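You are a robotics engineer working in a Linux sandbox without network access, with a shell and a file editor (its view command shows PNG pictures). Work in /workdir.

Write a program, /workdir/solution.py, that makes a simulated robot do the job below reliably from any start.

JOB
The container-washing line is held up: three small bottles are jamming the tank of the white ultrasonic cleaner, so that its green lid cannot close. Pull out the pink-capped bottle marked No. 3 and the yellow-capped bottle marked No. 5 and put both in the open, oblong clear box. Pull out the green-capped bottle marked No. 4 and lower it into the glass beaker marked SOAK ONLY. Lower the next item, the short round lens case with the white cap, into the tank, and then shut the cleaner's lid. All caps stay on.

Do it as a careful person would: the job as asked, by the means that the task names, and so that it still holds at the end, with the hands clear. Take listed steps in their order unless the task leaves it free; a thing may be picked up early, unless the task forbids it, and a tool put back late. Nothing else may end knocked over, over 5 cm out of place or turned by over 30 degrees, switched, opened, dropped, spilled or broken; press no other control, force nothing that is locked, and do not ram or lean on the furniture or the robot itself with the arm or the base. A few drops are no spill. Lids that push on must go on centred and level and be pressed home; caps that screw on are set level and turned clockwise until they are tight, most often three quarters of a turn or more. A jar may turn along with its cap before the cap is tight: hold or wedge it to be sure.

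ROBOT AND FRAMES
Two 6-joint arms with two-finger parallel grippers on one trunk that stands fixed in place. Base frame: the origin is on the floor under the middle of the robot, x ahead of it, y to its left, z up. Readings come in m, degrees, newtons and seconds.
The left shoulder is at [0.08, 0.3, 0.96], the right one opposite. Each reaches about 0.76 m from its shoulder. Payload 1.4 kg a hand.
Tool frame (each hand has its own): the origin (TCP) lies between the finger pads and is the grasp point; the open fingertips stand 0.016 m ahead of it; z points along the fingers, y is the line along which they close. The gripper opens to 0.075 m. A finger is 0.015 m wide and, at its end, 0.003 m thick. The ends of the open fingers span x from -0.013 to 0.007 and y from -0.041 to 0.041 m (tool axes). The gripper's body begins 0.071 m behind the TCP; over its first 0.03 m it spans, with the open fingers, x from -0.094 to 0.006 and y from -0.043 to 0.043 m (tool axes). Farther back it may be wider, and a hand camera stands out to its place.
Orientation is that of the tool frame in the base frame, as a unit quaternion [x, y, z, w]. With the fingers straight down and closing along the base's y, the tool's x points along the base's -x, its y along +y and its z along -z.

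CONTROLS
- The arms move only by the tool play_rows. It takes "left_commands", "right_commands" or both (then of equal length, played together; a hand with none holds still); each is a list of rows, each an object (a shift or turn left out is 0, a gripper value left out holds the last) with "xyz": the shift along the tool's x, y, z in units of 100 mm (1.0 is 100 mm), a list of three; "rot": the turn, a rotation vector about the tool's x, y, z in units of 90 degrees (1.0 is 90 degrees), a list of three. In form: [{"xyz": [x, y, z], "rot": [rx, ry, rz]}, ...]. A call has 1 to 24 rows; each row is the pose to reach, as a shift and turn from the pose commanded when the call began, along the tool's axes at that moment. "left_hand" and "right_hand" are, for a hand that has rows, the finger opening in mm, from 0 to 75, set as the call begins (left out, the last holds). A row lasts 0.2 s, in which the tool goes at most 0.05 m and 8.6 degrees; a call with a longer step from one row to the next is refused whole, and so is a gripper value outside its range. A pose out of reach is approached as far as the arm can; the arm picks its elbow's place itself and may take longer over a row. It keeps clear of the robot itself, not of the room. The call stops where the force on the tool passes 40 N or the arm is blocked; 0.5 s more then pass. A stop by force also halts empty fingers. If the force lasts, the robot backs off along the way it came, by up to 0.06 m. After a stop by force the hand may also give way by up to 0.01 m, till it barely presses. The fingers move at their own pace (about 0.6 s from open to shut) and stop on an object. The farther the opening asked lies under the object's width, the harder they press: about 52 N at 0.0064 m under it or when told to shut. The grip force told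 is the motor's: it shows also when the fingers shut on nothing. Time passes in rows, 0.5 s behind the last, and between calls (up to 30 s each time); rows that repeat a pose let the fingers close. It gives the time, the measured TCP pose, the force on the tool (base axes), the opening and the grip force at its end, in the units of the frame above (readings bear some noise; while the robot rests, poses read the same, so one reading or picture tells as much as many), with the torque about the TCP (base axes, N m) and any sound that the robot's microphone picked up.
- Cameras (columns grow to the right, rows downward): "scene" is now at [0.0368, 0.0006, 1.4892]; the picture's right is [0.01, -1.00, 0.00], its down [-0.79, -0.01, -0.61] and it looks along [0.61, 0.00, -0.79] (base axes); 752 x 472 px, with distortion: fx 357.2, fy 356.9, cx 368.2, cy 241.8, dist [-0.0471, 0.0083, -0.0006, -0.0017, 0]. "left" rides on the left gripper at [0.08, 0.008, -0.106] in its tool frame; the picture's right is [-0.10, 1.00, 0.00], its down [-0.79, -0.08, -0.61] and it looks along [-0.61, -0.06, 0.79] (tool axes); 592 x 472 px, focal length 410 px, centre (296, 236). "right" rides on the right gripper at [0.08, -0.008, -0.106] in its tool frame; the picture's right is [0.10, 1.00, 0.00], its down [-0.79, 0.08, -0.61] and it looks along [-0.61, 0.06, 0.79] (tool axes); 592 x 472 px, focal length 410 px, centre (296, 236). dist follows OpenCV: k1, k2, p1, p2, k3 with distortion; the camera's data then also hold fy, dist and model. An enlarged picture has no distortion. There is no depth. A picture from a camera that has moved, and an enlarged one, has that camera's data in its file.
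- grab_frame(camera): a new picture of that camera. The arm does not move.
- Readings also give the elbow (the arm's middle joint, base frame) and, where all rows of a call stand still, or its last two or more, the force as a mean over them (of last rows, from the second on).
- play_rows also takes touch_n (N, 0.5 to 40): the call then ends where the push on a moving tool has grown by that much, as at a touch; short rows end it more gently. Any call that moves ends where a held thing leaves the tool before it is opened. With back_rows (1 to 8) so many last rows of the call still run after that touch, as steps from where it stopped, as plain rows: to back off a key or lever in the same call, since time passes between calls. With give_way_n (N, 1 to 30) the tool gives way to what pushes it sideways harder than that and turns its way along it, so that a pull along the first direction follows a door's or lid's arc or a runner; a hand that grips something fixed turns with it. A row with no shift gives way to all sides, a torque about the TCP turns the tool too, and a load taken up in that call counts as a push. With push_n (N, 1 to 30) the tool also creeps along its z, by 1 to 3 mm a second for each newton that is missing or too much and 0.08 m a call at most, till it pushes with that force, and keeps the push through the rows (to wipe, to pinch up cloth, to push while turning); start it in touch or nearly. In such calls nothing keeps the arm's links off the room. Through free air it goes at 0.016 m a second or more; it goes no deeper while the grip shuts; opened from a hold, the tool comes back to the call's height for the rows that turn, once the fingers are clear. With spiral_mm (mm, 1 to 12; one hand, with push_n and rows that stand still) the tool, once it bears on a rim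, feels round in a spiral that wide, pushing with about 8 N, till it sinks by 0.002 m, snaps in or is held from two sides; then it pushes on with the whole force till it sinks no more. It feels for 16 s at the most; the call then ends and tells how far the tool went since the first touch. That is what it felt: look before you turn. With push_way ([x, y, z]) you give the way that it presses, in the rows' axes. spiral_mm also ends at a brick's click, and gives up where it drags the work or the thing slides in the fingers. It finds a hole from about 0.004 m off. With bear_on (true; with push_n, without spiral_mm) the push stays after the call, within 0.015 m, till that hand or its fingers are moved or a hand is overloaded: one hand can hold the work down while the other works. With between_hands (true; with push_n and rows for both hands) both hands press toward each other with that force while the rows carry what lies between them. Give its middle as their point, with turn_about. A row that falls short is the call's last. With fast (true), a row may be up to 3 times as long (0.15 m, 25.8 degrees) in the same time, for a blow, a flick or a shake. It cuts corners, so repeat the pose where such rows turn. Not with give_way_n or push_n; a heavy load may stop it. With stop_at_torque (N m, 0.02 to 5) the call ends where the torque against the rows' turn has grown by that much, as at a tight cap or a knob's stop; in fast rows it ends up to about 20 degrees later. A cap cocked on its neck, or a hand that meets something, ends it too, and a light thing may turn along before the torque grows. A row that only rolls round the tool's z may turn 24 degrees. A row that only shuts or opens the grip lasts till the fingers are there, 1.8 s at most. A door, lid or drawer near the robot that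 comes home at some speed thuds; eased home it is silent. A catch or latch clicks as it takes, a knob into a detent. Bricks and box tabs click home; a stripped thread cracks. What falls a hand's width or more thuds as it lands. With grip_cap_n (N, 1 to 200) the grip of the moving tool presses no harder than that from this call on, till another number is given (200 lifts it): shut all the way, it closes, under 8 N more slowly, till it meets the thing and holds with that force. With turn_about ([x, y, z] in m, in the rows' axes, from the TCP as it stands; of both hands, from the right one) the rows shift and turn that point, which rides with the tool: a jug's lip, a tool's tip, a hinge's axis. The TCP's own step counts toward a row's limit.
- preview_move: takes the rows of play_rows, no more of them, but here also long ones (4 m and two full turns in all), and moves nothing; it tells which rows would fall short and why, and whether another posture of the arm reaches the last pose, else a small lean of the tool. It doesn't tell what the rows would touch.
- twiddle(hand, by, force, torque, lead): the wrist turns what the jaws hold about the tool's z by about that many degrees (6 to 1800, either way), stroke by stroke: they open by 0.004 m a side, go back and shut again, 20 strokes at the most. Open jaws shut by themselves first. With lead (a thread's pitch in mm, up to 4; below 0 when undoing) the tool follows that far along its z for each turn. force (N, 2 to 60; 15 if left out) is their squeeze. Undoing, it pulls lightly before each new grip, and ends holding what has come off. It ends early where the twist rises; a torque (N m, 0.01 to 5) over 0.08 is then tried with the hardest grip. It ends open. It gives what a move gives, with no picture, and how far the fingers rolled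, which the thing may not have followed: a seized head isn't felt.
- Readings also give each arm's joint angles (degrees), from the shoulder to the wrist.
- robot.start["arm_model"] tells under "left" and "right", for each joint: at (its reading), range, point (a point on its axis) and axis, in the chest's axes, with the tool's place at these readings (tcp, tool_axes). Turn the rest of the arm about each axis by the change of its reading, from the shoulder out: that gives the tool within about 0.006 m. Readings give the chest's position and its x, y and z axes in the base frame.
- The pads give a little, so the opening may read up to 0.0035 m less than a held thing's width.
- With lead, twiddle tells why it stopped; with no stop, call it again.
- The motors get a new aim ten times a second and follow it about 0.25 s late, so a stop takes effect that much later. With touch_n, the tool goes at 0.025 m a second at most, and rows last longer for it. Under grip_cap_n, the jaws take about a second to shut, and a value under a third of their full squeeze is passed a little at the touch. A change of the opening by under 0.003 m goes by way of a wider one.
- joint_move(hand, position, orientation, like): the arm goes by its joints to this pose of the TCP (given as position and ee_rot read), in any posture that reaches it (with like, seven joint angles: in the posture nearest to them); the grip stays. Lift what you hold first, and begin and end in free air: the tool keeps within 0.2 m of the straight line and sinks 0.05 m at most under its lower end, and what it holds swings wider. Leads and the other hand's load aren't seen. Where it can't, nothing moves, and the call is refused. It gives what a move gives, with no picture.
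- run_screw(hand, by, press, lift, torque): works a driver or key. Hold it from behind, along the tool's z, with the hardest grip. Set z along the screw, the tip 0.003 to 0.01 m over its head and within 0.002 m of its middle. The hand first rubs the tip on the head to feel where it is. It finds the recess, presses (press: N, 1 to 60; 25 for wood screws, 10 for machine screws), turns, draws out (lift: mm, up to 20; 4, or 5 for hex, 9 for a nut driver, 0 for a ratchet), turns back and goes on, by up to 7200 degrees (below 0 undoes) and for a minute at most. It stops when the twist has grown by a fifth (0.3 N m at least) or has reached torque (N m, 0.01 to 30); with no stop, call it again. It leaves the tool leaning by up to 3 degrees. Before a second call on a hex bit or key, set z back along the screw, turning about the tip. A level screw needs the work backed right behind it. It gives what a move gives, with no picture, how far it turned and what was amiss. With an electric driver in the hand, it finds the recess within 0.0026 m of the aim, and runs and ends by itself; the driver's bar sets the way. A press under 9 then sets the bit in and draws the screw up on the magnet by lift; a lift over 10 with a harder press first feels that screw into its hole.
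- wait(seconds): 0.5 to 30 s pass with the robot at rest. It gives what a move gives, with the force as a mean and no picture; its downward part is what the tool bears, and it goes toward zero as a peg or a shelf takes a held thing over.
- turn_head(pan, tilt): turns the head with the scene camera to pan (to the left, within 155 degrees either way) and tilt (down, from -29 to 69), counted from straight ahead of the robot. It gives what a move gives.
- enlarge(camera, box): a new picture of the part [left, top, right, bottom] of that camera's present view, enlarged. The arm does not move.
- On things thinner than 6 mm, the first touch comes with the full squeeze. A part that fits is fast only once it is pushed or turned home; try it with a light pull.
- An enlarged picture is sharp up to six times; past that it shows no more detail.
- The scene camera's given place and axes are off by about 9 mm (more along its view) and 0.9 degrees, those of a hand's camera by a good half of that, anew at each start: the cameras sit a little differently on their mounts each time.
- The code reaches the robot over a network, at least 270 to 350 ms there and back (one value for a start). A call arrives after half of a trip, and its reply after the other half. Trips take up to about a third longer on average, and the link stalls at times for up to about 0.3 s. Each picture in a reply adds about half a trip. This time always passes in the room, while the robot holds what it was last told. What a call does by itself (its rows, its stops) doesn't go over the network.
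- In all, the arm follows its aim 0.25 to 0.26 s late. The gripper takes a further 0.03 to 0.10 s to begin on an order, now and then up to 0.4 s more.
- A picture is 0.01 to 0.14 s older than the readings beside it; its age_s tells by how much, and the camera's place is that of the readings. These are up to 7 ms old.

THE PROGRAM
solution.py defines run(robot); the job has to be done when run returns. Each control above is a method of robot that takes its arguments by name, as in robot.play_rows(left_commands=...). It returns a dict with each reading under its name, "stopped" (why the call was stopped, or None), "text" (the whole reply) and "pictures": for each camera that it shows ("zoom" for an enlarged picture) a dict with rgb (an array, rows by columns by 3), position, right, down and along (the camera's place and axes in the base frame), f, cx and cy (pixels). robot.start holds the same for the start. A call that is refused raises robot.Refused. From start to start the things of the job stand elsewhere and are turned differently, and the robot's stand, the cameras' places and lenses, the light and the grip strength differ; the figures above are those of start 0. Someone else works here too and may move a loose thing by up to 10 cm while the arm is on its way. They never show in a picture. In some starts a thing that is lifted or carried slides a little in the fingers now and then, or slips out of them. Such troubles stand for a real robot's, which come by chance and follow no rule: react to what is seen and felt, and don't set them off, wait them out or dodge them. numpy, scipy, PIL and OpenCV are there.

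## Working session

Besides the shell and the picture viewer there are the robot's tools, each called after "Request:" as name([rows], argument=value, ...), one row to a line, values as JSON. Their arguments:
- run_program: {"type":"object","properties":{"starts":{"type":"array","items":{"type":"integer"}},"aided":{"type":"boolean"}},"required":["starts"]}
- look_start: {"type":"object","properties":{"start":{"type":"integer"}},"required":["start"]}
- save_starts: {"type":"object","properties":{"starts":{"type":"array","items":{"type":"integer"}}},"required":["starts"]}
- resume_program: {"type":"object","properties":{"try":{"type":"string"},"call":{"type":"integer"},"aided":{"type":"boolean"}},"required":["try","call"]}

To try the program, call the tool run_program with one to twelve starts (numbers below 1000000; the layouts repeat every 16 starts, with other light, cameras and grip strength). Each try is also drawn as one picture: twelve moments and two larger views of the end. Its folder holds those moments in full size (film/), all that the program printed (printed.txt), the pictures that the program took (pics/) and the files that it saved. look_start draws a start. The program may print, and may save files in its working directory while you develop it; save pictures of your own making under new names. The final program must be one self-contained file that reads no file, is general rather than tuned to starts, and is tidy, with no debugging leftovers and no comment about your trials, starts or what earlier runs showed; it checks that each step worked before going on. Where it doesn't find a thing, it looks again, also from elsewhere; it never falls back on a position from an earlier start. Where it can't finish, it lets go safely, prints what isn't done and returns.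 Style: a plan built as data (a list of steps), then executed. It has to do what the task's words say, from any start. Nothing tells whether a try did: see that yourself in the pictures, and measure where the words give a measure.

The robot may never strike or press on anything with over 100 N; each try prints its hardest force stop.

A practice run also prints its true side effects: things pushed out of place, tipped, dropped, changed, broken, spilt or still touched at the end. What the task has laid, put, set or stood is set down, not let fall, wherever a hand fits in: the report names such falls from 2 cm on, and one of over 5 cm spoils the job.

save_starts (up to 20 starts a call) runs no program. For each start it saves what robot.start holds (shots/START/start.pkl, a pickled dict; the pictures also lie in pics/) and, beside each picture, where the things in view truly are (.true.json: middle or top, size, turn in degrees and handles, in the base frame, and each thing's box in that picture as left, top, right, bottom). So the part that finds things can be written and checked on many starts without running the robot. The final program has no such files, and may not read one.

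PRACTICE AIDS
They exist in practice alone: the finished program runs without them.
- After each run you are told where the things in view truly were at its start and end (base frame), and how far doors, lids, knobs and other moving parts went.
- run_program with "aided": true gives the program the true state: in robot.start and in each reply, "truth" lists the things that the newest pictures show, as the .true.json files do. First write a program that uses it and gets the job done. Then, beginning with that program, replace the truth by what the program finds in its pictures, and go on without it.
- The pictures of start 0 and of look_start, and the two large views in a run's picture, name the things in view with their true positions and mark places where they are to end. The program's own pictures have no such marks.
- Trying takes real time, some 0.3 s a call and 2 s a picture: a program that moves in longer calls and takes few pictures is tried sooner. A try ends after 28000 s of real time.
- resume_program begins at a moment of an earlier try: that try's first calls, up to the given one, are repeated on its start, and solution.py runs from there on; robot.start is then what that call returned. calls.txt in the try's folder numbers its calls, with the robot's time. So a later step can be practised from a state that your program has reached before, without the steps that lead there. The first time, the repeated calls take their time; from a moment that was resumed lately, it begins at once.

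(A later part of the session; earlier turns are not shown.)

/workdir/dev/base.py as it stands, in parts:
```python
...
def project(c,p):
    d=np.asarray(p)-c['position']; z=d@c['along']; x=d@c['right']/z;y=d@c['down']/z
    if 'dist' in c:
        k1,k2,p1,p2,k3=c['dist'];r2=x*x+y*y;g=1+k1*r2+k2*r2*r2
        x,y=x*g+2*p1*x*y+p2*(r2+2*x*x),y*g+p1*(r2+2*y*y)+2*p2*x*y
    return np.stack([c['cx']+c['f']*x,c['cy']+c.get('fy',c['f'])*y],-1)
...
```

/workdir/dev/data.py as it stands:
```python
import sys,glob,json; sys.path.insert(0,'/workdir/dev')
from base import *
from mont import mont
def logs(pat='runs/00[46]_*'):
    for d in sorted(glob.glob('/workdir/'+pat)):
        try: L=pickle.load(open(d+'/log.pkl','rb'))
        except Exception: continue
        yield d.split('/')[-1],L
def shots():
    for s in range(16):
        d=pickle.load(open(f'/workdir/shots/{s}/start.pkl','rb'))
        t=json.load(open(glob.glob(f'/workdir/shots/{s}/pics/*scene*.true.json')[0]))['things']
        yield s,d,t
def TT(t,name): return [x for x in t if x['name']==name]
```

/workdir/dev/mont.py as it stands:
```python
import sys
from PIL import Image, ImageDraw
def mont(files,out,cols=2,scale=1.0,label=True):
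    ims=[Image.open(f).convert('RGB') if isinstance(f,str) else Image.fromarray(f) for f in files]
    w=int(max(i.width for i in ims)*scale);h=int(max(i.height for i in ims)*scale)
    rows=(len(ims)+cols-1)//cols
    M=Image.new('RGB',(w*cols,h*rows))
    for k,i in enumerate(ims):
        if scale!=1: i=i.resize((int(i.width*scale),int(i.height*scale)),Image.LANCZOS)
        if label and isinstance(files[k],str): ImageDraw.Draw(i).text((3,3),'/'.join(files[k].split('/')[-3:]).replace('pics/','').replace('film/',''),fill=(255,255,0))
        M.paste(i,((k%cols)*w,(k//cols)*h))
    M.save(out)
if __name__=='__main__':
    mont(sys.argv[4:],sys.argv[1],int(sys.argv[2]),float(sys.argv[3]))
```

View /tmp/m.png

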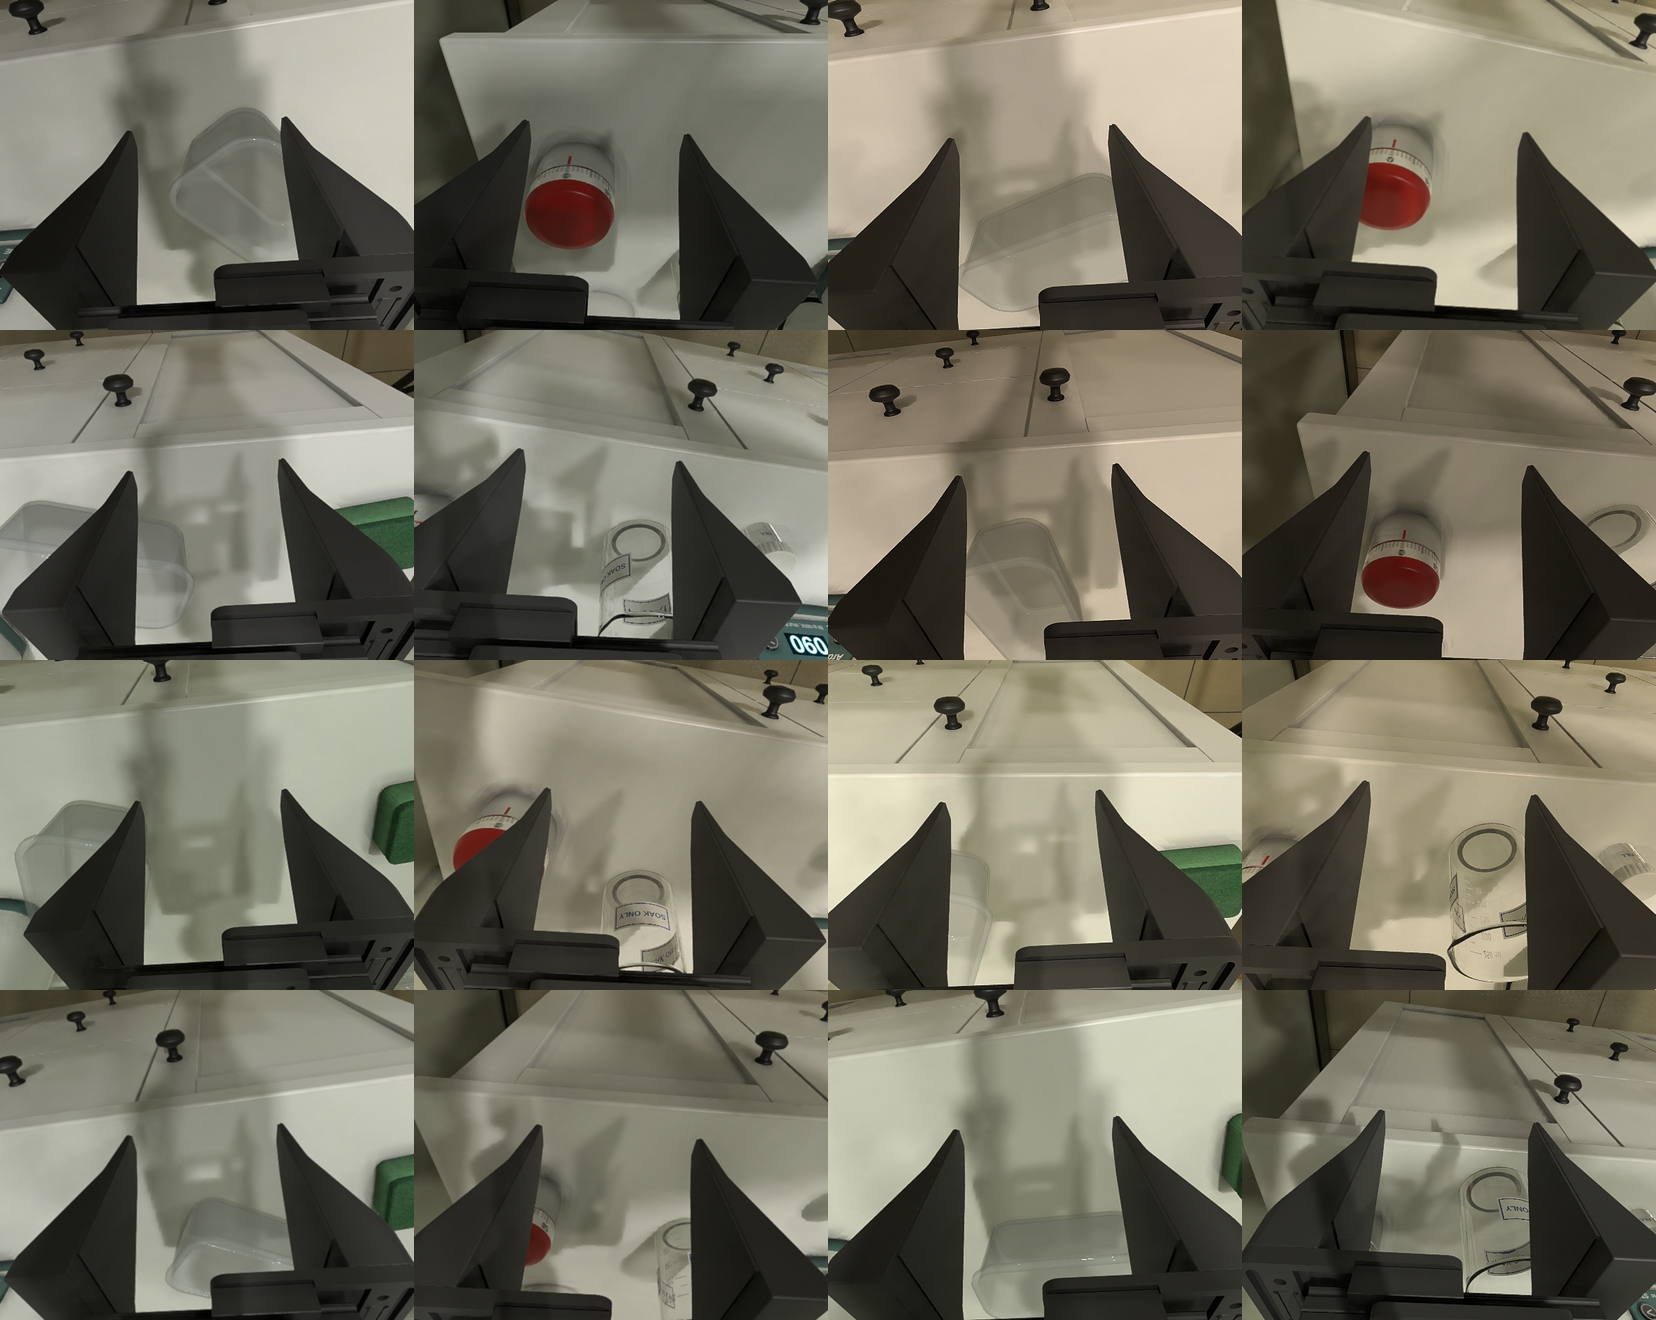

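Request:
run_program(starts=[96,97,98,99,100,101,102,103], aided=true)

```text
start 96: the program ran to its end; ended at 12 s after 10 calls; force stops 0; side effects: none; picture: runs/007_start96/film.png
truly, at the start (base frame, m): travel bottle middle [0.6, 0.088, 0.902], turned -90.0 degrees; travel box middle [0.493, 0.336, 0.83], turned 35.0 degrees; travel bottle middle [0.6, 0.04, 0.902], turned -90.0 degrees; travel bottle middle [0.6, -0.008, 0.902], turned -90.0 degrees; soaking beaker middle [0.588, -0.207, 0.847], turned 70.0 degrees; ultrasonic cleaner middle [0.602, 0.04, 0.859], turned -90.0 degrees; ultrasonic cleaner lid middle [0.667, 0.04, 0.99], turned to 88.0 degrees (shut 0.0, open 105.0); dial middle [0.47, -0.33, 0.848], turned to 0.0 degrees (shut 0.0, open 355.0); kitchen timer middle [0.47, -0.33, 0.817], turned -90.0 degrees; ultrasonic cleaner time key middle [0.532, 0.084, 0.853], slid to -0.0 (shut 0.0, open 0.002); sponge middle [0.47, 0.54, 0.816]; lens case cap middle [0.44, -0.04, 0.833], turned -90.0 degrees; travel bottle cap middle [0.6, 0.088, 0.935], turned -90.0 degrees; kitchen roll middle [0.7, -0.33, 0.915], turned -90.0 degrees; spray bottle trigger middle [0.663, 0.42, 1.025], turned to -0.0 degrees (shut 0.0, open 20.0); ultrasonic cleaner start key middle [0.532, -0.004, 0.853], slid to -0.0 (shut 0.0, open 0.002)
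truly, at the end (base frame, m): travel bottle middle [0.6, 0.088, 0.902], turned -90.0 degrees; travel box middle [0.493, 0.336, 0.83], turned 35.0 degrees; travel bottle middle [0.6, 0.04, 0.902], turned -90.0 degrees; travel bottle middle [0.6, -0.008, 0.902], turned -90.0 degrees; soaking beaker middle [0.588, -0.207, 0.847], turned 70.0 degrees; lens case middle [0.44, -0.04, 0.818], turned -90.0 degrees; ultrasonic cleaner middle [0.602, 0.04, 0.859], turned -90.0 degrees; ultrasonic cleaner lid middle [0.667, 0.04, 0.99], turned to 88.0 degrees (shut 0.0, open 105.0); dial middle [0.47, -0.33, 0.848], turned to 0.0 degrees (shut 0.0, open 355.0); kitchen timer middle [0.47, -0.33, 0.817], turned -90.0 degrees; sponge middle [0.47, 0.54, 0.816]; spray bottle trigger middle [0.663, 0.42, 1.025], turned to -0.0 degrees (shut 0.0, open 20.0); lens case cap middle [0.44, -0.04, 0.833], turned -90.0 degrees; kitchen roll middle [0.7, -0.33, 0.915], turned -90.0 degrees; kitchen scale tare button middle [0.329, 0.79, 0.769], slid to -0.0 (shut 0.0, open 0.002); spray bottle middle [0.7, 0.42, 0.935], turned 0.0 degrees
truly, parts that move: ultrasonic cleaner lid turns from 0 (shut) to 105 (open) degrees: 88 at the start, 88 to 88 on the way, 88 at the end; dial turns from 0 (shut) to 355 (open) degrees: 0 at the start, 0 to 0 on the way, 0 at the end; ultrasonic cleaner time key slides from 0 (shut) to 2 (open) mm: -0 at the start, -0 to -0 on the way, -0 at the end; spray bottle trigger turns from 0 (shut) to 20 (open) degrees: -0 at the start, -0 to -0 on the way, -0 at the end; ultrasonic cleaner start key slides from 0 (shut) to 2 (open) mm: -0 at the start, -0 to -0 on the way, -0 at the end; kitchen scale tare button slides from 0 (shut) to 2 (open) mm: -0 at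 the start, -0 to -0 on the way, -0 at the end

start 97: the program ran to its end; ended at 11 s after 10 calls; force stops 0; side effects: none; picture: runs/007_start97/film.png
truly, at the start (base frame, m): travel bottle middle [0.6, 0.088, 0.902], turned -90.0 degrees; travel box middle [0.536, 0.298, 0.83], turned -66.0 degrees; travel bottle middle [0.6, 0.04, 0.902], turned -90.0 degrees; travel bottle middle [0.6, -0.008, 0.902], turned -90.0 degrees; soaking beaker middle [0.564, -0.152, 0.847], turned 93.0 degrees; ultrasonic cleaner middle [0.602, 0.04, 0.859], turned -90.0 degrees; ultrasonic cleaner lid middle [0.667, 0.04, 0.99], turned to 88.0 degrees (shut 0.0, open 105.0); dial middle [0.47, -0.33, 0.848], turned to 0.0 degrees (shut 0.0, open 355.0); kitchen timer middle [0.47, -0.33, 0.817], turned -90.0 degrees; ultrasonic cleaner time key middle [0.532, 0.084, 0.853], slid to -0.0 (shut 0.0, open 0.002); sponge middle [0.47, 0.54, 0.816]; lens case cap middle [0.44, -0.04, 0.833], turned -90.0 degrees; travel bottle cap middle [0.6, 0.088, 0.935], turned -90.0 degrees; kitchen roll middle [0.7, -0.33, 0.915], turned -90.0 degrees; spray bottle trigger middle [0.663, 0.42, 1.025], turned to -0.0 degrees (shut 0.0, open 20.0); spray bottle middle [0.7, 0.42, 0.935], turned 0.0 degrees
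truly, at the end (base frame, m): travel bottle middle [0.6, 0.088, 0.902], turned -90.0 degrees; travel box middle [0.536, 0.298, 0.83], turned -66.0 degrees; travel bottle middle [0.6, 0.04, 0.902], turned -90.0 degrees; travel bottle middle [0.6, -0.008, 0.902], turned -90.0 degrees; soaking beaker middle [0.564, -0.152, 0.847], turned 93.0 degrees; lens case middle [0.44, -0.04, 0.818], turned -90.0 degrees; ultrasonic cleaner middle [0.602, 0.04, 0.859], turned -90.0 degrees; ultrasonic cleaner lid middle [0.667, 0.04, 0.99], turned to 88.0 degrees (shut 0.0, open 105.0); dial middle [0.47, -0.33, 0.848], turned to 0.0 degrees (shut 0.0, open 355.0); kitchen timer middle [0.47, -0.33, 0.817], turned -90.0 degrees; sponge middle [0.47, 0.54, 0.816]; spray bottle trigger middle [0.663, 0.42, 1.025], turned to -0.0 degrees (shut 0.0, open 20.0); kitchen scale tare button middle [0.329, 0.79, 0.769], slid to -0.0 (shut 0.0, open 0.002); spray bottle middle [0.7, 0.42, 0.935], turned 0.0 degrees
truly, parts that move: ultrasonic cleaner lid turns from 0 (shut) to 105 (open) degrees: 88 at the start, 88 to 88 on the way, 88 at the end; dial turns from 0 (shut) to 355 (open) degrees: 0 at the start, 0 to 0 on the way, 0 at the end; ultrasonic cleaner time key slides from 0 (shut) to 2 (open) mm: -0 at the start, -0 to -0 on the way, -0 at the end; spray bottle trigger turns from 0 (shut) to 20 (open) degrees: -0 at the start, -0 to -0 on the way, -0 at the end; ultrasonic cleaner start key slides from 0 (shut) to 2 (open) mm: -0 at the start, -0 to -0 on the way, -0 at the end; kitchen scale tare button slides from 0 (shut) to 2 (open) mm: -0 at the start, -0 to -0 on the way, -0 at the end

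start 98: the program ran to its end; ended at 11 s after 10 calls; force stops 0; side effects: none; picture: runs/007_start98/film.png
truly, at the start (base frame, m): travel bottle middle [0.65, -0.012, 0.902], turned -90.0 degrees; travel box middle [0.506, 0.2, 0.83], turned -109.0 degrees; travel bottle middle [0.65, -0.06, 0.902], turned -90.0 degrees; travel bottle middle [0.65, -0.108, 0.902], turned -90.0 degrees; soaking beaker middle [0.521, -0.248, 0.847], turned 44.0 degrees; lens case middle [0.49, -0.14, 0.818], turned -90.0 degrees; ultrasonic cleaner middle [0.652, -0.06, 0.859], turned -90.0 degrees; ultrasonic cleaner lid middle [0.717, -0.06, 0.99], turned to 88.0 degrees (shut 0.0, open 105.0); dial middle [0.52, -0.43, 0.848], turned to 0.0 degrees (shut 0.0, open 355.0); kitchen timer middle [0.52, -0.43, 0.817], turned -90.0 degrees; lens case cap middle [0.49, -0.14, 0.833], turned -90.0 degrees; sponge middle [0.52, 0.44, 0.816]; ultrasonic cleaner start key middle [0.582, -0.104, 0.853], slid to -0.0 (shut 0.0, open 0.002); travel bottle cap middle [0.65, -0.108, 0.935], turned -90.0 degrees; ultrasonic cleaner time key middle [0.582, -0.016, 0.853], slid to -0.0 (shut 0.0, open 0.002); spray bottle trigger middle [0.713, 0.32, 1.025], turned to -0.0 degrees (shut 0.0, open 20.0)
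truly, at the end (base frame, m): travel bottle middle [0.65, -0.012, 0.902], turned -90.0 degrees; travel box middle [0.506, 0.2, 0.83], turned -109.0 degrees; travel bottle middle [0.65, -0.06, 0.902], turned -90.0 degrees; travel bottle middle [0.65, -0.108, 0.902], turned -90.0 degrees; soaking beaker middle [0.521, -0.248, 0.847], turned 44.0 degrees; lens case middle [0.49, -0.14, 0.818], turned -90.0 degrees; ultrasonic cleaner middle [0.652, -0.06, 0.859], turned -90.0 degrees; ultrasonic cleaner lid middle [0.717, -0.06, 0.99], turned to 88.0 degrees (shut 0.0, open 105.0); dial middle [0.52, -0.43, 0.848], turned to 0.0 degrees (shut 0.0, open 355.0); kitchen timer middle [0.52, -0.43, 0.817], turned -90.0 degrees; sponge middle [0.52, 0.44, 0.816]; lens case cap middle [0.49, -0.14, 0.833], turned -90.0 degrees; kitchen scale middle [0.465, 0.745, 0.759], turned -90.0 degrees
truly, parts that move: ultrasonic cleaner lid turns from 0 (shut) to 105 (open) degrees: 88 at the start, 88 to 88 on the way, 88 at the end; dial turns from 0 (shut) to 355 (open) degrees: 0 at the start, 0 to 0 on the way, 0 at the end; ultrasonic cleaner start key slides from 0 (shut) to 2 (open) mm: -0 at the start, -0 to -0 on the way, -0 at the end; ultrasonic cleaner time key slides from 0 (shut) to 2 (open) mm: -0 at the start, -0 to -0 on the way, -0 at the end; spray bottle trigger turns from 0 (shut) to 20 (open) degrees: -0 at the start, -0 to -0 on the way, -0 at the end

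start 99: the program ran to its end; ended at 11 s after 10 calls; force stops 0; side effects: none; picture: runs/007_start99/film.png
truly, at the start (base frame, m): travel bottle middle [0.65, 0.088, 0.902], turned -90.0 degrees; travel box middle [0.556, 0.274, 0.83], turned 14.0 degrees; travel bottle middle [0.65, 0.04, 0.902], turned -90.0 degrees; travel bottle middle [0.65, -0.008, 0.902], turned -90.0 degrees; soaking beaker middle [0.495, -0.147, 0.847], turned 76.0 degrees; ultrasonic cleaner middle [0.652, 0.04, 0.859], turned -90.0 degrees; ultrasonic cleaner lid middle [0.717, 0.04, 0.99], turned to 88.0 degrees (shut 0.0, open 105.0); dial middle [0.52, -0.33, 0.848], turned to 0.0 degrees (shut 0.0, open 355.0); kitchen timer middle [0.52, -0.33, 0.817], turned -90.0 degrees; sponge middle [0.52, 0.54, 0.816]; lens case cap middle [0.49, -0.04, 0.833], turned -90.0 degrees; ultrasonic cleaner time key middle [0.582, 0.084, 0.853], slid to -0.0 (shut 0.0, open 0.002); travel bottle cap middle [0.65, 0.088, 0.935], turned -90.0 degrees; ultrasonic cleaner start key middle [0.582, -0.004, 0.853], slid to -0.0 (shut 0.0, open 0.002); kitchen roll middle [0.75, -0.33, 0.915], turned -90.0 degrees; top sideboard drawer middle [0.561, 0.11, 0.631], slid to 0.0 (shut 0.0, open 0.308)
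truly, at the end (base frame, m): travel bottle middle [0.65, 0.088, 0.902], turned -90.0 degrees; travel box middle [0.556, 0.274, 0.83], turned 14.0 degrees; travel bottle middle [0.65, 0.04, 0.902], turned -90.0 degrees; travel bottle middle [0.65, -0.008, 0.902], turned -90.0 degrees; soaking beaker middle [0.495, -0.147, 0.847], turned 76.0 degrees; lens case middle [0.49, -0.04, 0.818], turned -90.0 degrees; ultrasonic cleaner middle [0.652, 0.04, 0.859], turned -90.0 degrees; ultrasonic cleaner lid middle [0.717, 0.04, 0.99], turned to 88.0 degrees (shut 0.0, open 105.0); dial middle [0.52, -0.33, 0.848], turned to 0.0 degrees (shut 0.0, open 355.0); kitchen timer middle [0.52, -0.33, 0.817], turned -90.0 degrees; sponge middle [0.52, 0.54, 0.816]; spray bottle trigger middle [0.713, 0.42, 1.025], turned to -0.0 degrees (shut 0.0, open 20.0)
truly, parts that move: ultrasonic cleaner lid turns from 0 (shut) to 105 (open) degrees: 88 at the start, 88 to 88 on the way, 88 at the end; dial turns from 0 (shut) to 355 (open) degrees: 0 at the start, 0 to 0 on the way, 0 at the end; ultrasonic cleaner time key slides from 0 (shut) to 2 (open) mm: -0 at the start, -0 to -0 on the way, -0 at the end; ultrasonic cleaner start key slides from 0 (shut) to 2 (open) mm: -0 at the start, -0 to -0 on the way, -0 at the end; top sideboard drawer slides from 0 (shut) to 308 (open) mm: 0 at the start, 0 to 0 on the way, 0 at the end; spray bottle trigger turns from 0 (shut) to 20 (open) degrees: -0 at the start, -0 to -0 on the way, -0 at the end

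start 100: the program ran to its end; ended at 11 s after 10 calls; force stops 0; side effects: none; picture: runs/007_start100/film.png
truly, at the start (base frame, m): travel bottle middle [0.6, 0.038, 0.902], turned -90.0 degrees; travel box middle [0.502, 0.19, 0.83], turned 160.0 degrees; travel bottle middle [0.6, -0.01, 0.902], turned -90.0 degrees; travel bottle middle [0.6, -0.058, 0.902], turned -90.0 degrees; soaking beaker middle [0.539, -0.266, 0.847], turned -150.0 degrees; ultrasonic cleaner middle [0.602, -0.01, 0.859], turned -90.0 degrees; ultrasonic cleaner lid middle [0.667, -0.01, 0.99], turned to 88.0 degrees (shut 0.0, open 105.0); dial middle [0.47, -0.38, 0.848], turned to 0.0 degrees (shut 0.0, open 355.0); kitchen timer middle [0.47, -0.38, 0.817], turned -90.0 degrees; sponge middle [0.47, 0.49, 0.816]; lens case cap middle [0.44, -0.09, 0.833], turned -90.0 degrees; ultrasonic cleaner start key middle [0.532, -0.054, 0.853], slid to -0.0 (shut 0.0, open 0.002); ultrasonic cleaner time key middle [0.532, 0.034, 0.853], slid to -0.0 (shut 0.0, open 0.002); spray bottle trigger middle [0.663, 0.37, 1.025], turned to -0.0 degrees (shut 0.0, open 20.0); kitchen roll middle [0.7, -0.38, 0.915], turned -90.0 degrees; spray bottle middle [0.7, 0.37, 0.935], turned 0.0 degrees
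truly, at the end (base frame, m): travel bottle middle [0.6, 0.038, 0.902], turned -90.0 degrees; travel box middle [0.502, 0.19, 0.83], turned 160.0 degrees; travel bottle middle [0.6, -0.01, 0.902], turned -90.0 degrees; travel bottle middle [0.6, -0.058, 0.902], turned -90.0 degrees; soaking beaker middle [0.539, -0.266, 0.847], turned -150.0 degrees; lens case middle [0.44, -0.09, 0.818], turned -90.0 degrees; ultrasonic cleaner middle [0.602, -0.01, 0.859], turned -90.0 degrees; ultrasonic cleaner lid middle [0.667, -0.01, 0.99], turned to 88.0 degrees (shut 0.0, open 105.0); dial middle [0.47, -0.38, 0.848], turned to 0.0 degrees (shut 0.0, open 355.0); kitchen timer middle [0.47, -0.38, 0.817], turned -90.0 degrees; sponge middle [0.47, 0.49, 0.816]; lens case cap middle [0.44, -0.09, 0.833], turned -90.0 degrees; spray bottle trigger middle [0.663, 0.37, 1.025], turned to -0.0 degrees (shut 0.0, open 20.0); kitchen roll middle [0.7, -0.38, 0.915], turned -90.0 degrees; large water bottle middle [0.7, 0.5, 0.956], turned -90.0 degrees
truly, parts that move: ultrasonic cleaner lid turns from 0 (shut) to 105 (open) degrees: 88 at the start, 88 to 88 on the way, 88 at the end; dial turns from 0 (shut) to 355 (open) degrees: 0 at the start, 0 to 0 on the way, 0 at the end; ultrasonic cleaner start key slides from 0 (shut) to 2 (open) mm: -0 at the start, -0 to -0 on the way, -0 at the end; ultrasonic cleaner time key slides from 0 (shut) to 2 (open) mm: -0 at the start, -0 to -0 on the way, -0 at the end; spray bottle trigger turns from 0 (shut) to 20 (open) degrees: -0 at the start, -0 to -0 on the way, -0 at the end

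start 101: the program ran to its end; ended at 11 s after 10 calls; force stops 0; side effects: none; picture: runs/007_start101/film.png
truly, at the start (base frame, m): travel bottle middle [0.65, -0.012, 0.902], turned -90.0 degrees; travel box middle [0.559, 0.214, 0.83], turned -16.0 degrees; travel bottle middle [0.65, -0.06, 0.902], turned -90.0 degrees; travel bottle middle [0.65, -0.108, 0.902], turned -90.0 degrees; soaking beaker middle [0.495, -0.259, 0.847], turned 80.0 degrees; lens case middle [0.49, -0.14, 0.818], turned -90.0 degrees; ultrasonic cleaner middle [0.652, -0.06, 0.859], turned -90.0 degrees; ultrasonic cleaner lid middle [0.717, -0.06, 0.99], turned to 88.0 degrees (shut 0.0, open 105.0); dial middle [0.52, -0.43, 0.848], turned to 0.0 degrees (shut 0.0, open 355.0); lens case cap middle [0.49, -0.14, 0.833], turned -90.0 degrees; kitchen timer middle [0.52, -0.43, 0.817], turned -90.0 degrees; sponge middle [0.52, 0.44, 0.816]; ultrasonic cleaner start key middle [0.582, -0.104, 0.853], slid to -0.0 (shut 0.0, open 0.002); travel bottle cap middle [0.65, -0.108, 0.935], turned -90.0 degrees; ultrasonic cleaner time key middle [0.582, -0.016, 0.853], slid to -0.0 (shut 0.0, open 0.002); spray bottle trigger middle [0.713, 0.32, 1.025], turned to -0.0 degrees (shut 0.0, open 20.0)
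truly, at the end (base frame, m): travel bottle middle [0.65, -0.012, 0.902], turned -90.0 degrees; travel box middle [0.559, 0.214, 0.83], turned -16.0 degrees; travel bottle middle [0.65, -0.06, 0.902], turned -90.0 degrees; travel bottle middle [0.65, -0.108, 0.902], turned -90.0 degrees; soaking beaker middle [0.495, -0.259, 0.847], turned 80.0 degrees; lens case middle [0.49, -0.14, 0.818], turned -90.0 degrees; ultrasonic cleaner middle [0.652, -0.06, 0.859], turned -90.0 degrees; ultrasonic cleaner lid middle [0.717, -0.06, 0.99], turned to 88.0 degrees (shut 0.0, open 105.0); dial middle [0.52, -0.43, 0.848], turned to 0.0 degrees (shut 0.0, open 355.0); sponge middle [0.52, 0.44, 0.816]; kitchen timer middle [0.52, -0.43, 0.817], turned -90.0 degrees; lens case cap middle [0.49, -0.14, 0.833], turned -90.0 degrees
truly, parts that move: ultrasonic cleaner lid turns from 0 (shut) to 105 (open) degrees: 88 at the start, 88 to 88 on the way, 88 at the end; dial turns from 0 (shut) to 355 (open) degrees: 0 at the start, 0 to 0 on the way, 0 at the end; ultrasonic cleaner start key slides from 0 (shut) to 2 (open) mm: -0 at the start, -0 to -0 on the way, -0 at the end; ultrasonic cleaner time key slides from 0 (shut) to 2 (open) mm: -0 at the start, -0 to -0 on the way, -0 at the end; spray bottle trigger turns from 0 (shut) to 20 (open) degrees: -0 at the start, -0 to -0 on the way, -0 at the end

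start 102: the program ran to its end; ended at 11 s after 10 calls; force stops 0; side effects: none; picture: runs/007_start102/film.png
truly, at the start (base frame, m): travel bottle middle [0.65, 0.038, 0.902], turned -90.0 degrees; travel box middle [0.578, 0.32, 0.83], turned 56.0 degrees; travel bottle middle [0.65, -0.01, 0.902], turned -90.0 degrees; travel bottle middle [0.65, -0.058, 0.902], turned -90.0 degrees; soaking beaker middle [0.57, -0.218, 0.847], turned -41.0 degrees; lens case middle [0.49, -0.09, 0.818], turned -90.0 degrees; ultrasonic cleaner middle [0.652, -0.01, 0.859], turned -90.0 degrees; ultrasonic cleaner lid middle [0.717, -0.01, 0.99], turned to 88.0 degrees (shut 0.0, open 105.0); dial middle [0.52, -0.38, 0.848], turned to 0.0 degrees (shut 0.0, open 355.0); kitchen timer middle [0.52, -0.38, 0.817], turned -90.0 degrees; lens case cap middle [0.49, -0.09, 0.833], turned -90.0 degrees; sponge middle [0.52, 0.49, 0.816]; ultrasonic cleaner start key middle [0.582, -0.054, 0.853], slid to -0.0 (shut 0.0, open 0.002); ultrasonic cleaner time key middle [0.582, 0.034, 0.853], slid to -0.0 (shut 0.0, open 0.002); spray bottle trigger middle [0.713, 0.37, 1.025], turned to -0.0 degrees (shut 0.0, open 20.0); travel bottle cap middle [0.65, -0.058, 0.935], turned -90.0 degrees
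truly, at the end (base frame, m): travel bottle middle [0.65, 0.038, 0.902], turned -90.0 degrees; travel box middle [0.578, 0.32, 0.83], turned 56.0 degrees; travel bottle middle [0.65, -0.01, 0.902], turned -90.0 degrees; travel bottle middle [0.65, -0.058, 0.902], turned -90.0 degrees; soaking beaker middle [0.57, -0.218, 0.847], turned -41.0 degrees; lens case middle [0.49, -0.09, 0.818], turned -90.0 degrees; ultrasonic cleaner middle [0.652, -0.01, 0.859], turned -90.0 degrees; ultrasonic cleaner lid middle [0.717, -0.01, 0.99], turned to 88.0 degrees (shut 0.0, open 105.0); dial middle [0.52, -0.38, 0.848], turned to 0.0 degrees (shut 0.0, open 355.0); kitchen timer middle [0.52, -0.38, 0.817], turned -90.0 degrees; sponge middle [0.52, 0.49, 0.816]; lens case cap middle [0.49, -0.09, 0.833], turned -90.0 degrees
truly, parts that move: ultrasonic cleaner lid turns from 0 (shut) to 105 (open) degrees: 88 at the start, 88 to 88 on the way, 88 at the end; dial turns from 0 (shut) to 355 (open) degrees: 0 at the start, 0 to 0 on the way, 0 at the end; ultrasonic cleaner start key slides from 0 (shut) to 2 (open) mm: -0 at the start, -0 to -0 on the way, -0 at the end; ultrasonic cleaner time key slides from 0 (shut) to 2 (open) mm: -0 at the start, -0 to -0 on the way, -0 at the end; spray bottle trigger turns from 0 (shut) to 20 (open) degrees: -0 at the start, -0 to -0 on the way, -0 at the end

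start 103: the program ran to its end; ended at 12 s after 10 calls; force stops 0; side effects: none; picture: runs/007_start103/film.png
truly, at the start (base frame, m): travel bottle middle [0.6, 0.038, 0.902], turned -90.0 degrees; travel box middle [0.573, 0.305, 0.83], turned -89.0 degrees; travel bottle middle [0.6, -0.01, 0.902], turned -90.0 degrees; travel bottle middle [0.6, -0.058, 0.902], turned -90.0 degrees; soaking beaker middle [0.419, -0.245, 0.847], turned -178.0 degrees; lens case middle [0.44, -0.09, 0.818], turned -90.0 degrees; ultrasonic cleaner middle [0.602, -0.01, 0.859], turned -90.0 degrees; ultrasonic cleaner lid middle [0.667, -0.01, 0.99], turned to 88.0 degrees (shut 0.0, open 105.0); dial middle [0.47, -0.38, 0.848], turned to 0.0 degrees (shut 0.0, open 355.0); kitchen timer middle [0.47, -0.38, 0.817], turned -90.0 degrees; sponge middle [0.47, 0.49, 0.816]; lens case cap middle [0.44, -0.09, 0.833], turned -90.0 degrees; ultrasonic cleaner time key middle [0.532, 0.034, 0.853], slid to -0.0 (shut 0.0, open 0.002); spray bottle trigger middle [0.663, 0.37, 1.025], turned to -0.0 degrees (shut 0.0, open 20.0); spray bottle middle [0.7, 0.37, 0.935], turned 0.0 degrees; ultrasonic cleaner start key middle [0.532, -0.054, 0.853], slid to -0.0 (shut 0.0, open 0.002)
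truly, at the end (base frame, m): travel bottle middle [0.6, 0.038, 0.902], turned -90.0 degrees; travel box middle [0.573, 0.305, 0.83], turned -89.0 degrees; travel bottle middle [0.6, -0.01, 0.902], turned -90.0 degrees; travel bottle middle [0.6, -0.058, 0.902], turned -90.0 degrees; soaking beaker middle [0.419, -0.245, 0.847], turned -178.0 degrees; lens case middle [0.44, -0.09, 0.818], turned -90.0 degrees; ultrasonic cleaner middle [0.602, -0.01, 0.859], turned -90.0 degrees; ultrasonic cleaner lid middle [0.667, -0.01, 0.99], turned to 88.0 degrees (shut 0.0, open 105.0); dial middle [0.47, -0.38, 0.848], turned to 0.0 degrees (shut 0.0, open 355.0); kitchen timer middle [0.47, -0.38, 0.817], turned -90.0 degrees; sponge middle [0.47, 0.49, 0.816]; spray bottle trigger middle [0.663, 0.37, 1.025], turned to -0.0 degrees (shut 0.0, open 20.0); lens case cap middle [0.44, -0.09, 0.833], turned -90.0 degrees; kitchen roll middle [0.7, -0.38, 0.915], turned -90.0 degrees; large water bottle middle [0.7, 0.5, 0.956], turned -90.0 degrees; spray bottle middle [0.7, 0.37, 0.935], turned 0.0 degrees
truly, parts that move: ultrasonic cleaner lid turns from 0 (shut) to 105 (open) degrees: 88 at the start, 88 to 88 on the way, 88 at the end; dial turns from 0 (shut) to 355 (open) degrees: 0 at the start, 0 to 0 on the way, 0 at the end; ultrasonic cleaner time key slides from 0 (shut) to 2 (open) mm: -0 at the start, -0 to -0 on the way, -0 at the end; spray bottle trigger turns from 0 (shut) to 20 (open) degrees: -0 at the start, -0 to -0 on the way, -0 at the end; ultrasonic cleaner start key slides from 0 (shut) to 2 (open) mm: -0 at the start, -0 to -0 on the way, -0 at the end
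```

```bash
cd /workdir; python3 - <<'E'
import sys; sys.path.insert(0,'dev')
from data import *
ims=[]
for n,L in logs('runs/007*'):
    d={e['tag']:e for e in L}
    ims+=[d[k]['pic']['rgb'] for k in ('L','R','travel box')]+[d.get('lens case',d['soaking beaker'])['pic']['rgb']]
mont(ims[:24],'/tmp/m.png',4,0.6)
E
```

```text
(no output)
```

View /tmp/m.png

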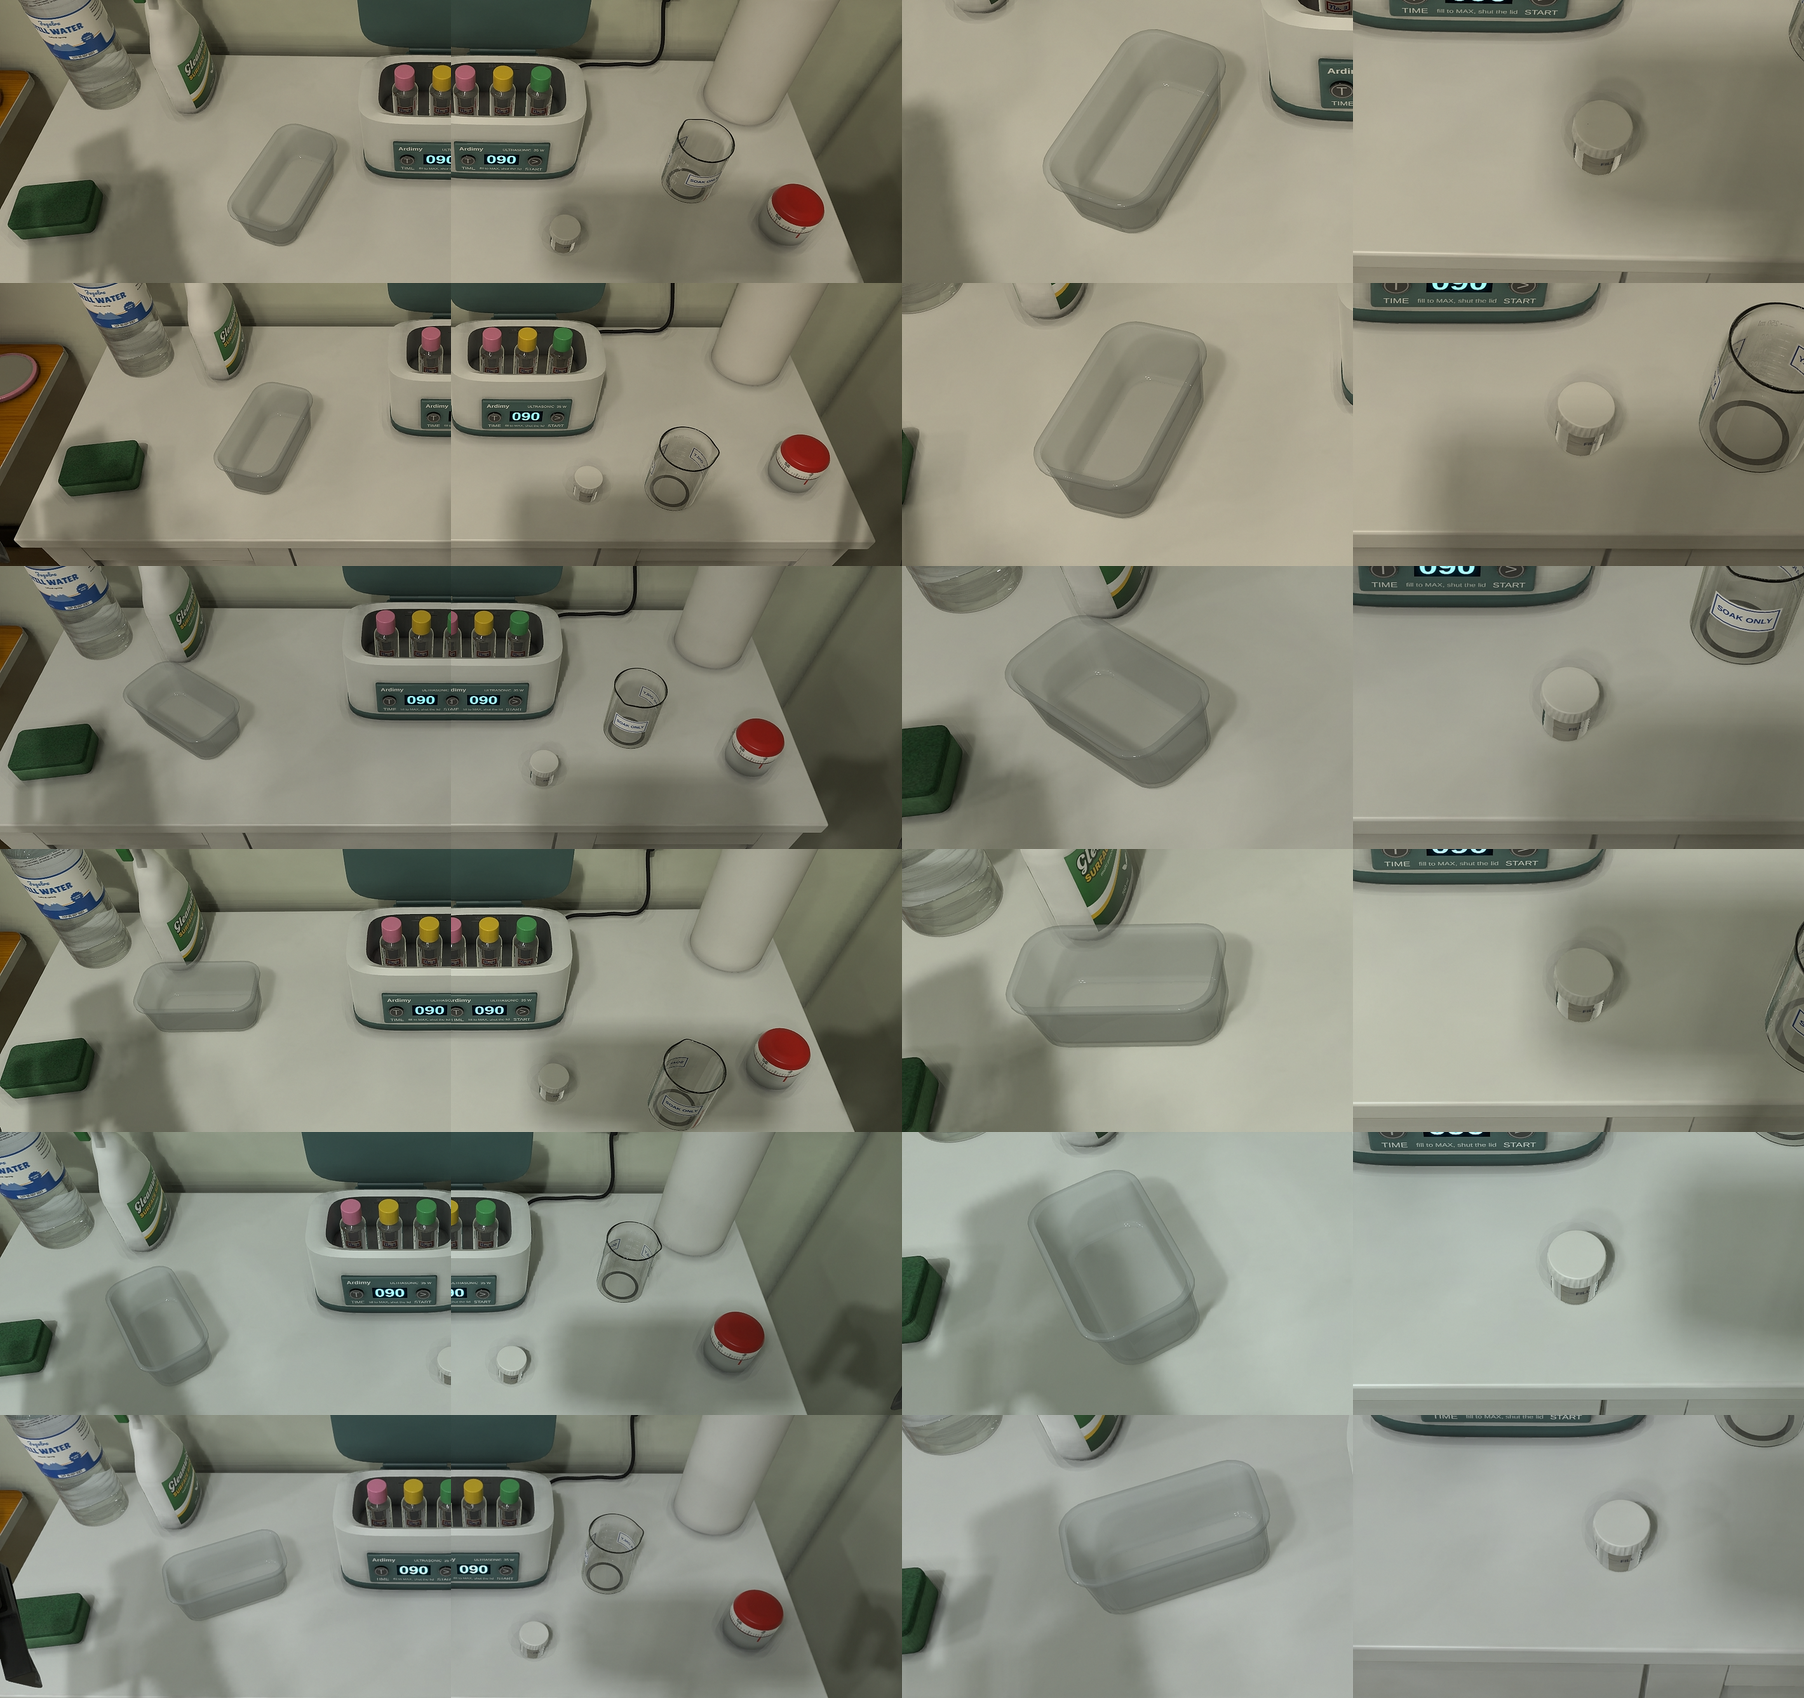

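```bash
cd /workdir; cat > /tmp/a.py <<'E'
import sys; sys.path.insert(0,'dev')
from data import *
def rect(pic,c,ax,ay,half,res=0.0004):
    a=np.arange(-half[0],half[0],res); b=np.arange(-half[1],half[1],res)
    P=c+a[None,:,None]*ax+b[:,None,None]*ay
    uv=(project(pic,P)-0.5).astype(np.float32)
    im=cv2.remap(pic['rgb'],uv[...,0],uv[...,1],cv2.INTER_CUBIC)
    im=np.clip((im.astype(float)-np.percentile(im,1))/(np.percentile(im,99.5)-np.percentile(im,1))*255,0,255).astype(np.uint8)
    for k in range(-20,21):
        x=int((k*0.01+half[0])/res); y=int((k*0.01+half[1])/res)
        col=(255,0,0) if k%5==0 else (0,0,255)
        cv2.line(im,(x,0),(x,8),col,1); cv2.line(im,(0,y),(8,y),col,1)
    return im
ims=[]
for n,L in list(logs('runs/007*'))[:3]:
    d={e['tag']:e for e in L}; t=sum([e['truth'] for e in L],[])
    b=TT(t,'travel box')[0]; a=np.radians(b['yaw']); ax=np.array([np.cos(a),np.sin(a),0]); ay=np.cross(ax,[0,0,1])
    ims.append(rect(d['travel box']['pic'],np.r_[b['centre'][:2],0.861],ax,ay,(0.12,0.09)))
    c=np.array(TT(t,'ultrasonic cleaner')[0]['centre']); Y=np.array([0,-1,0]);X=np.array([-1,0,0])
    ims.append(rect(d['cleaner']['pic'],np.r_[c[:2],0.918],Y,X,(0.12,0.09)))
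    ims.append(rect(d['cleaner']['pic'],np.r_[c[0]+0.066,c[1],0.99],Y,np.array([0,0,-1]),(0.12,0.09)))
mont(ims,'/tmp/m.png',3,1)
E
python3 /tmp/a.py
```

```text
(no output)
```

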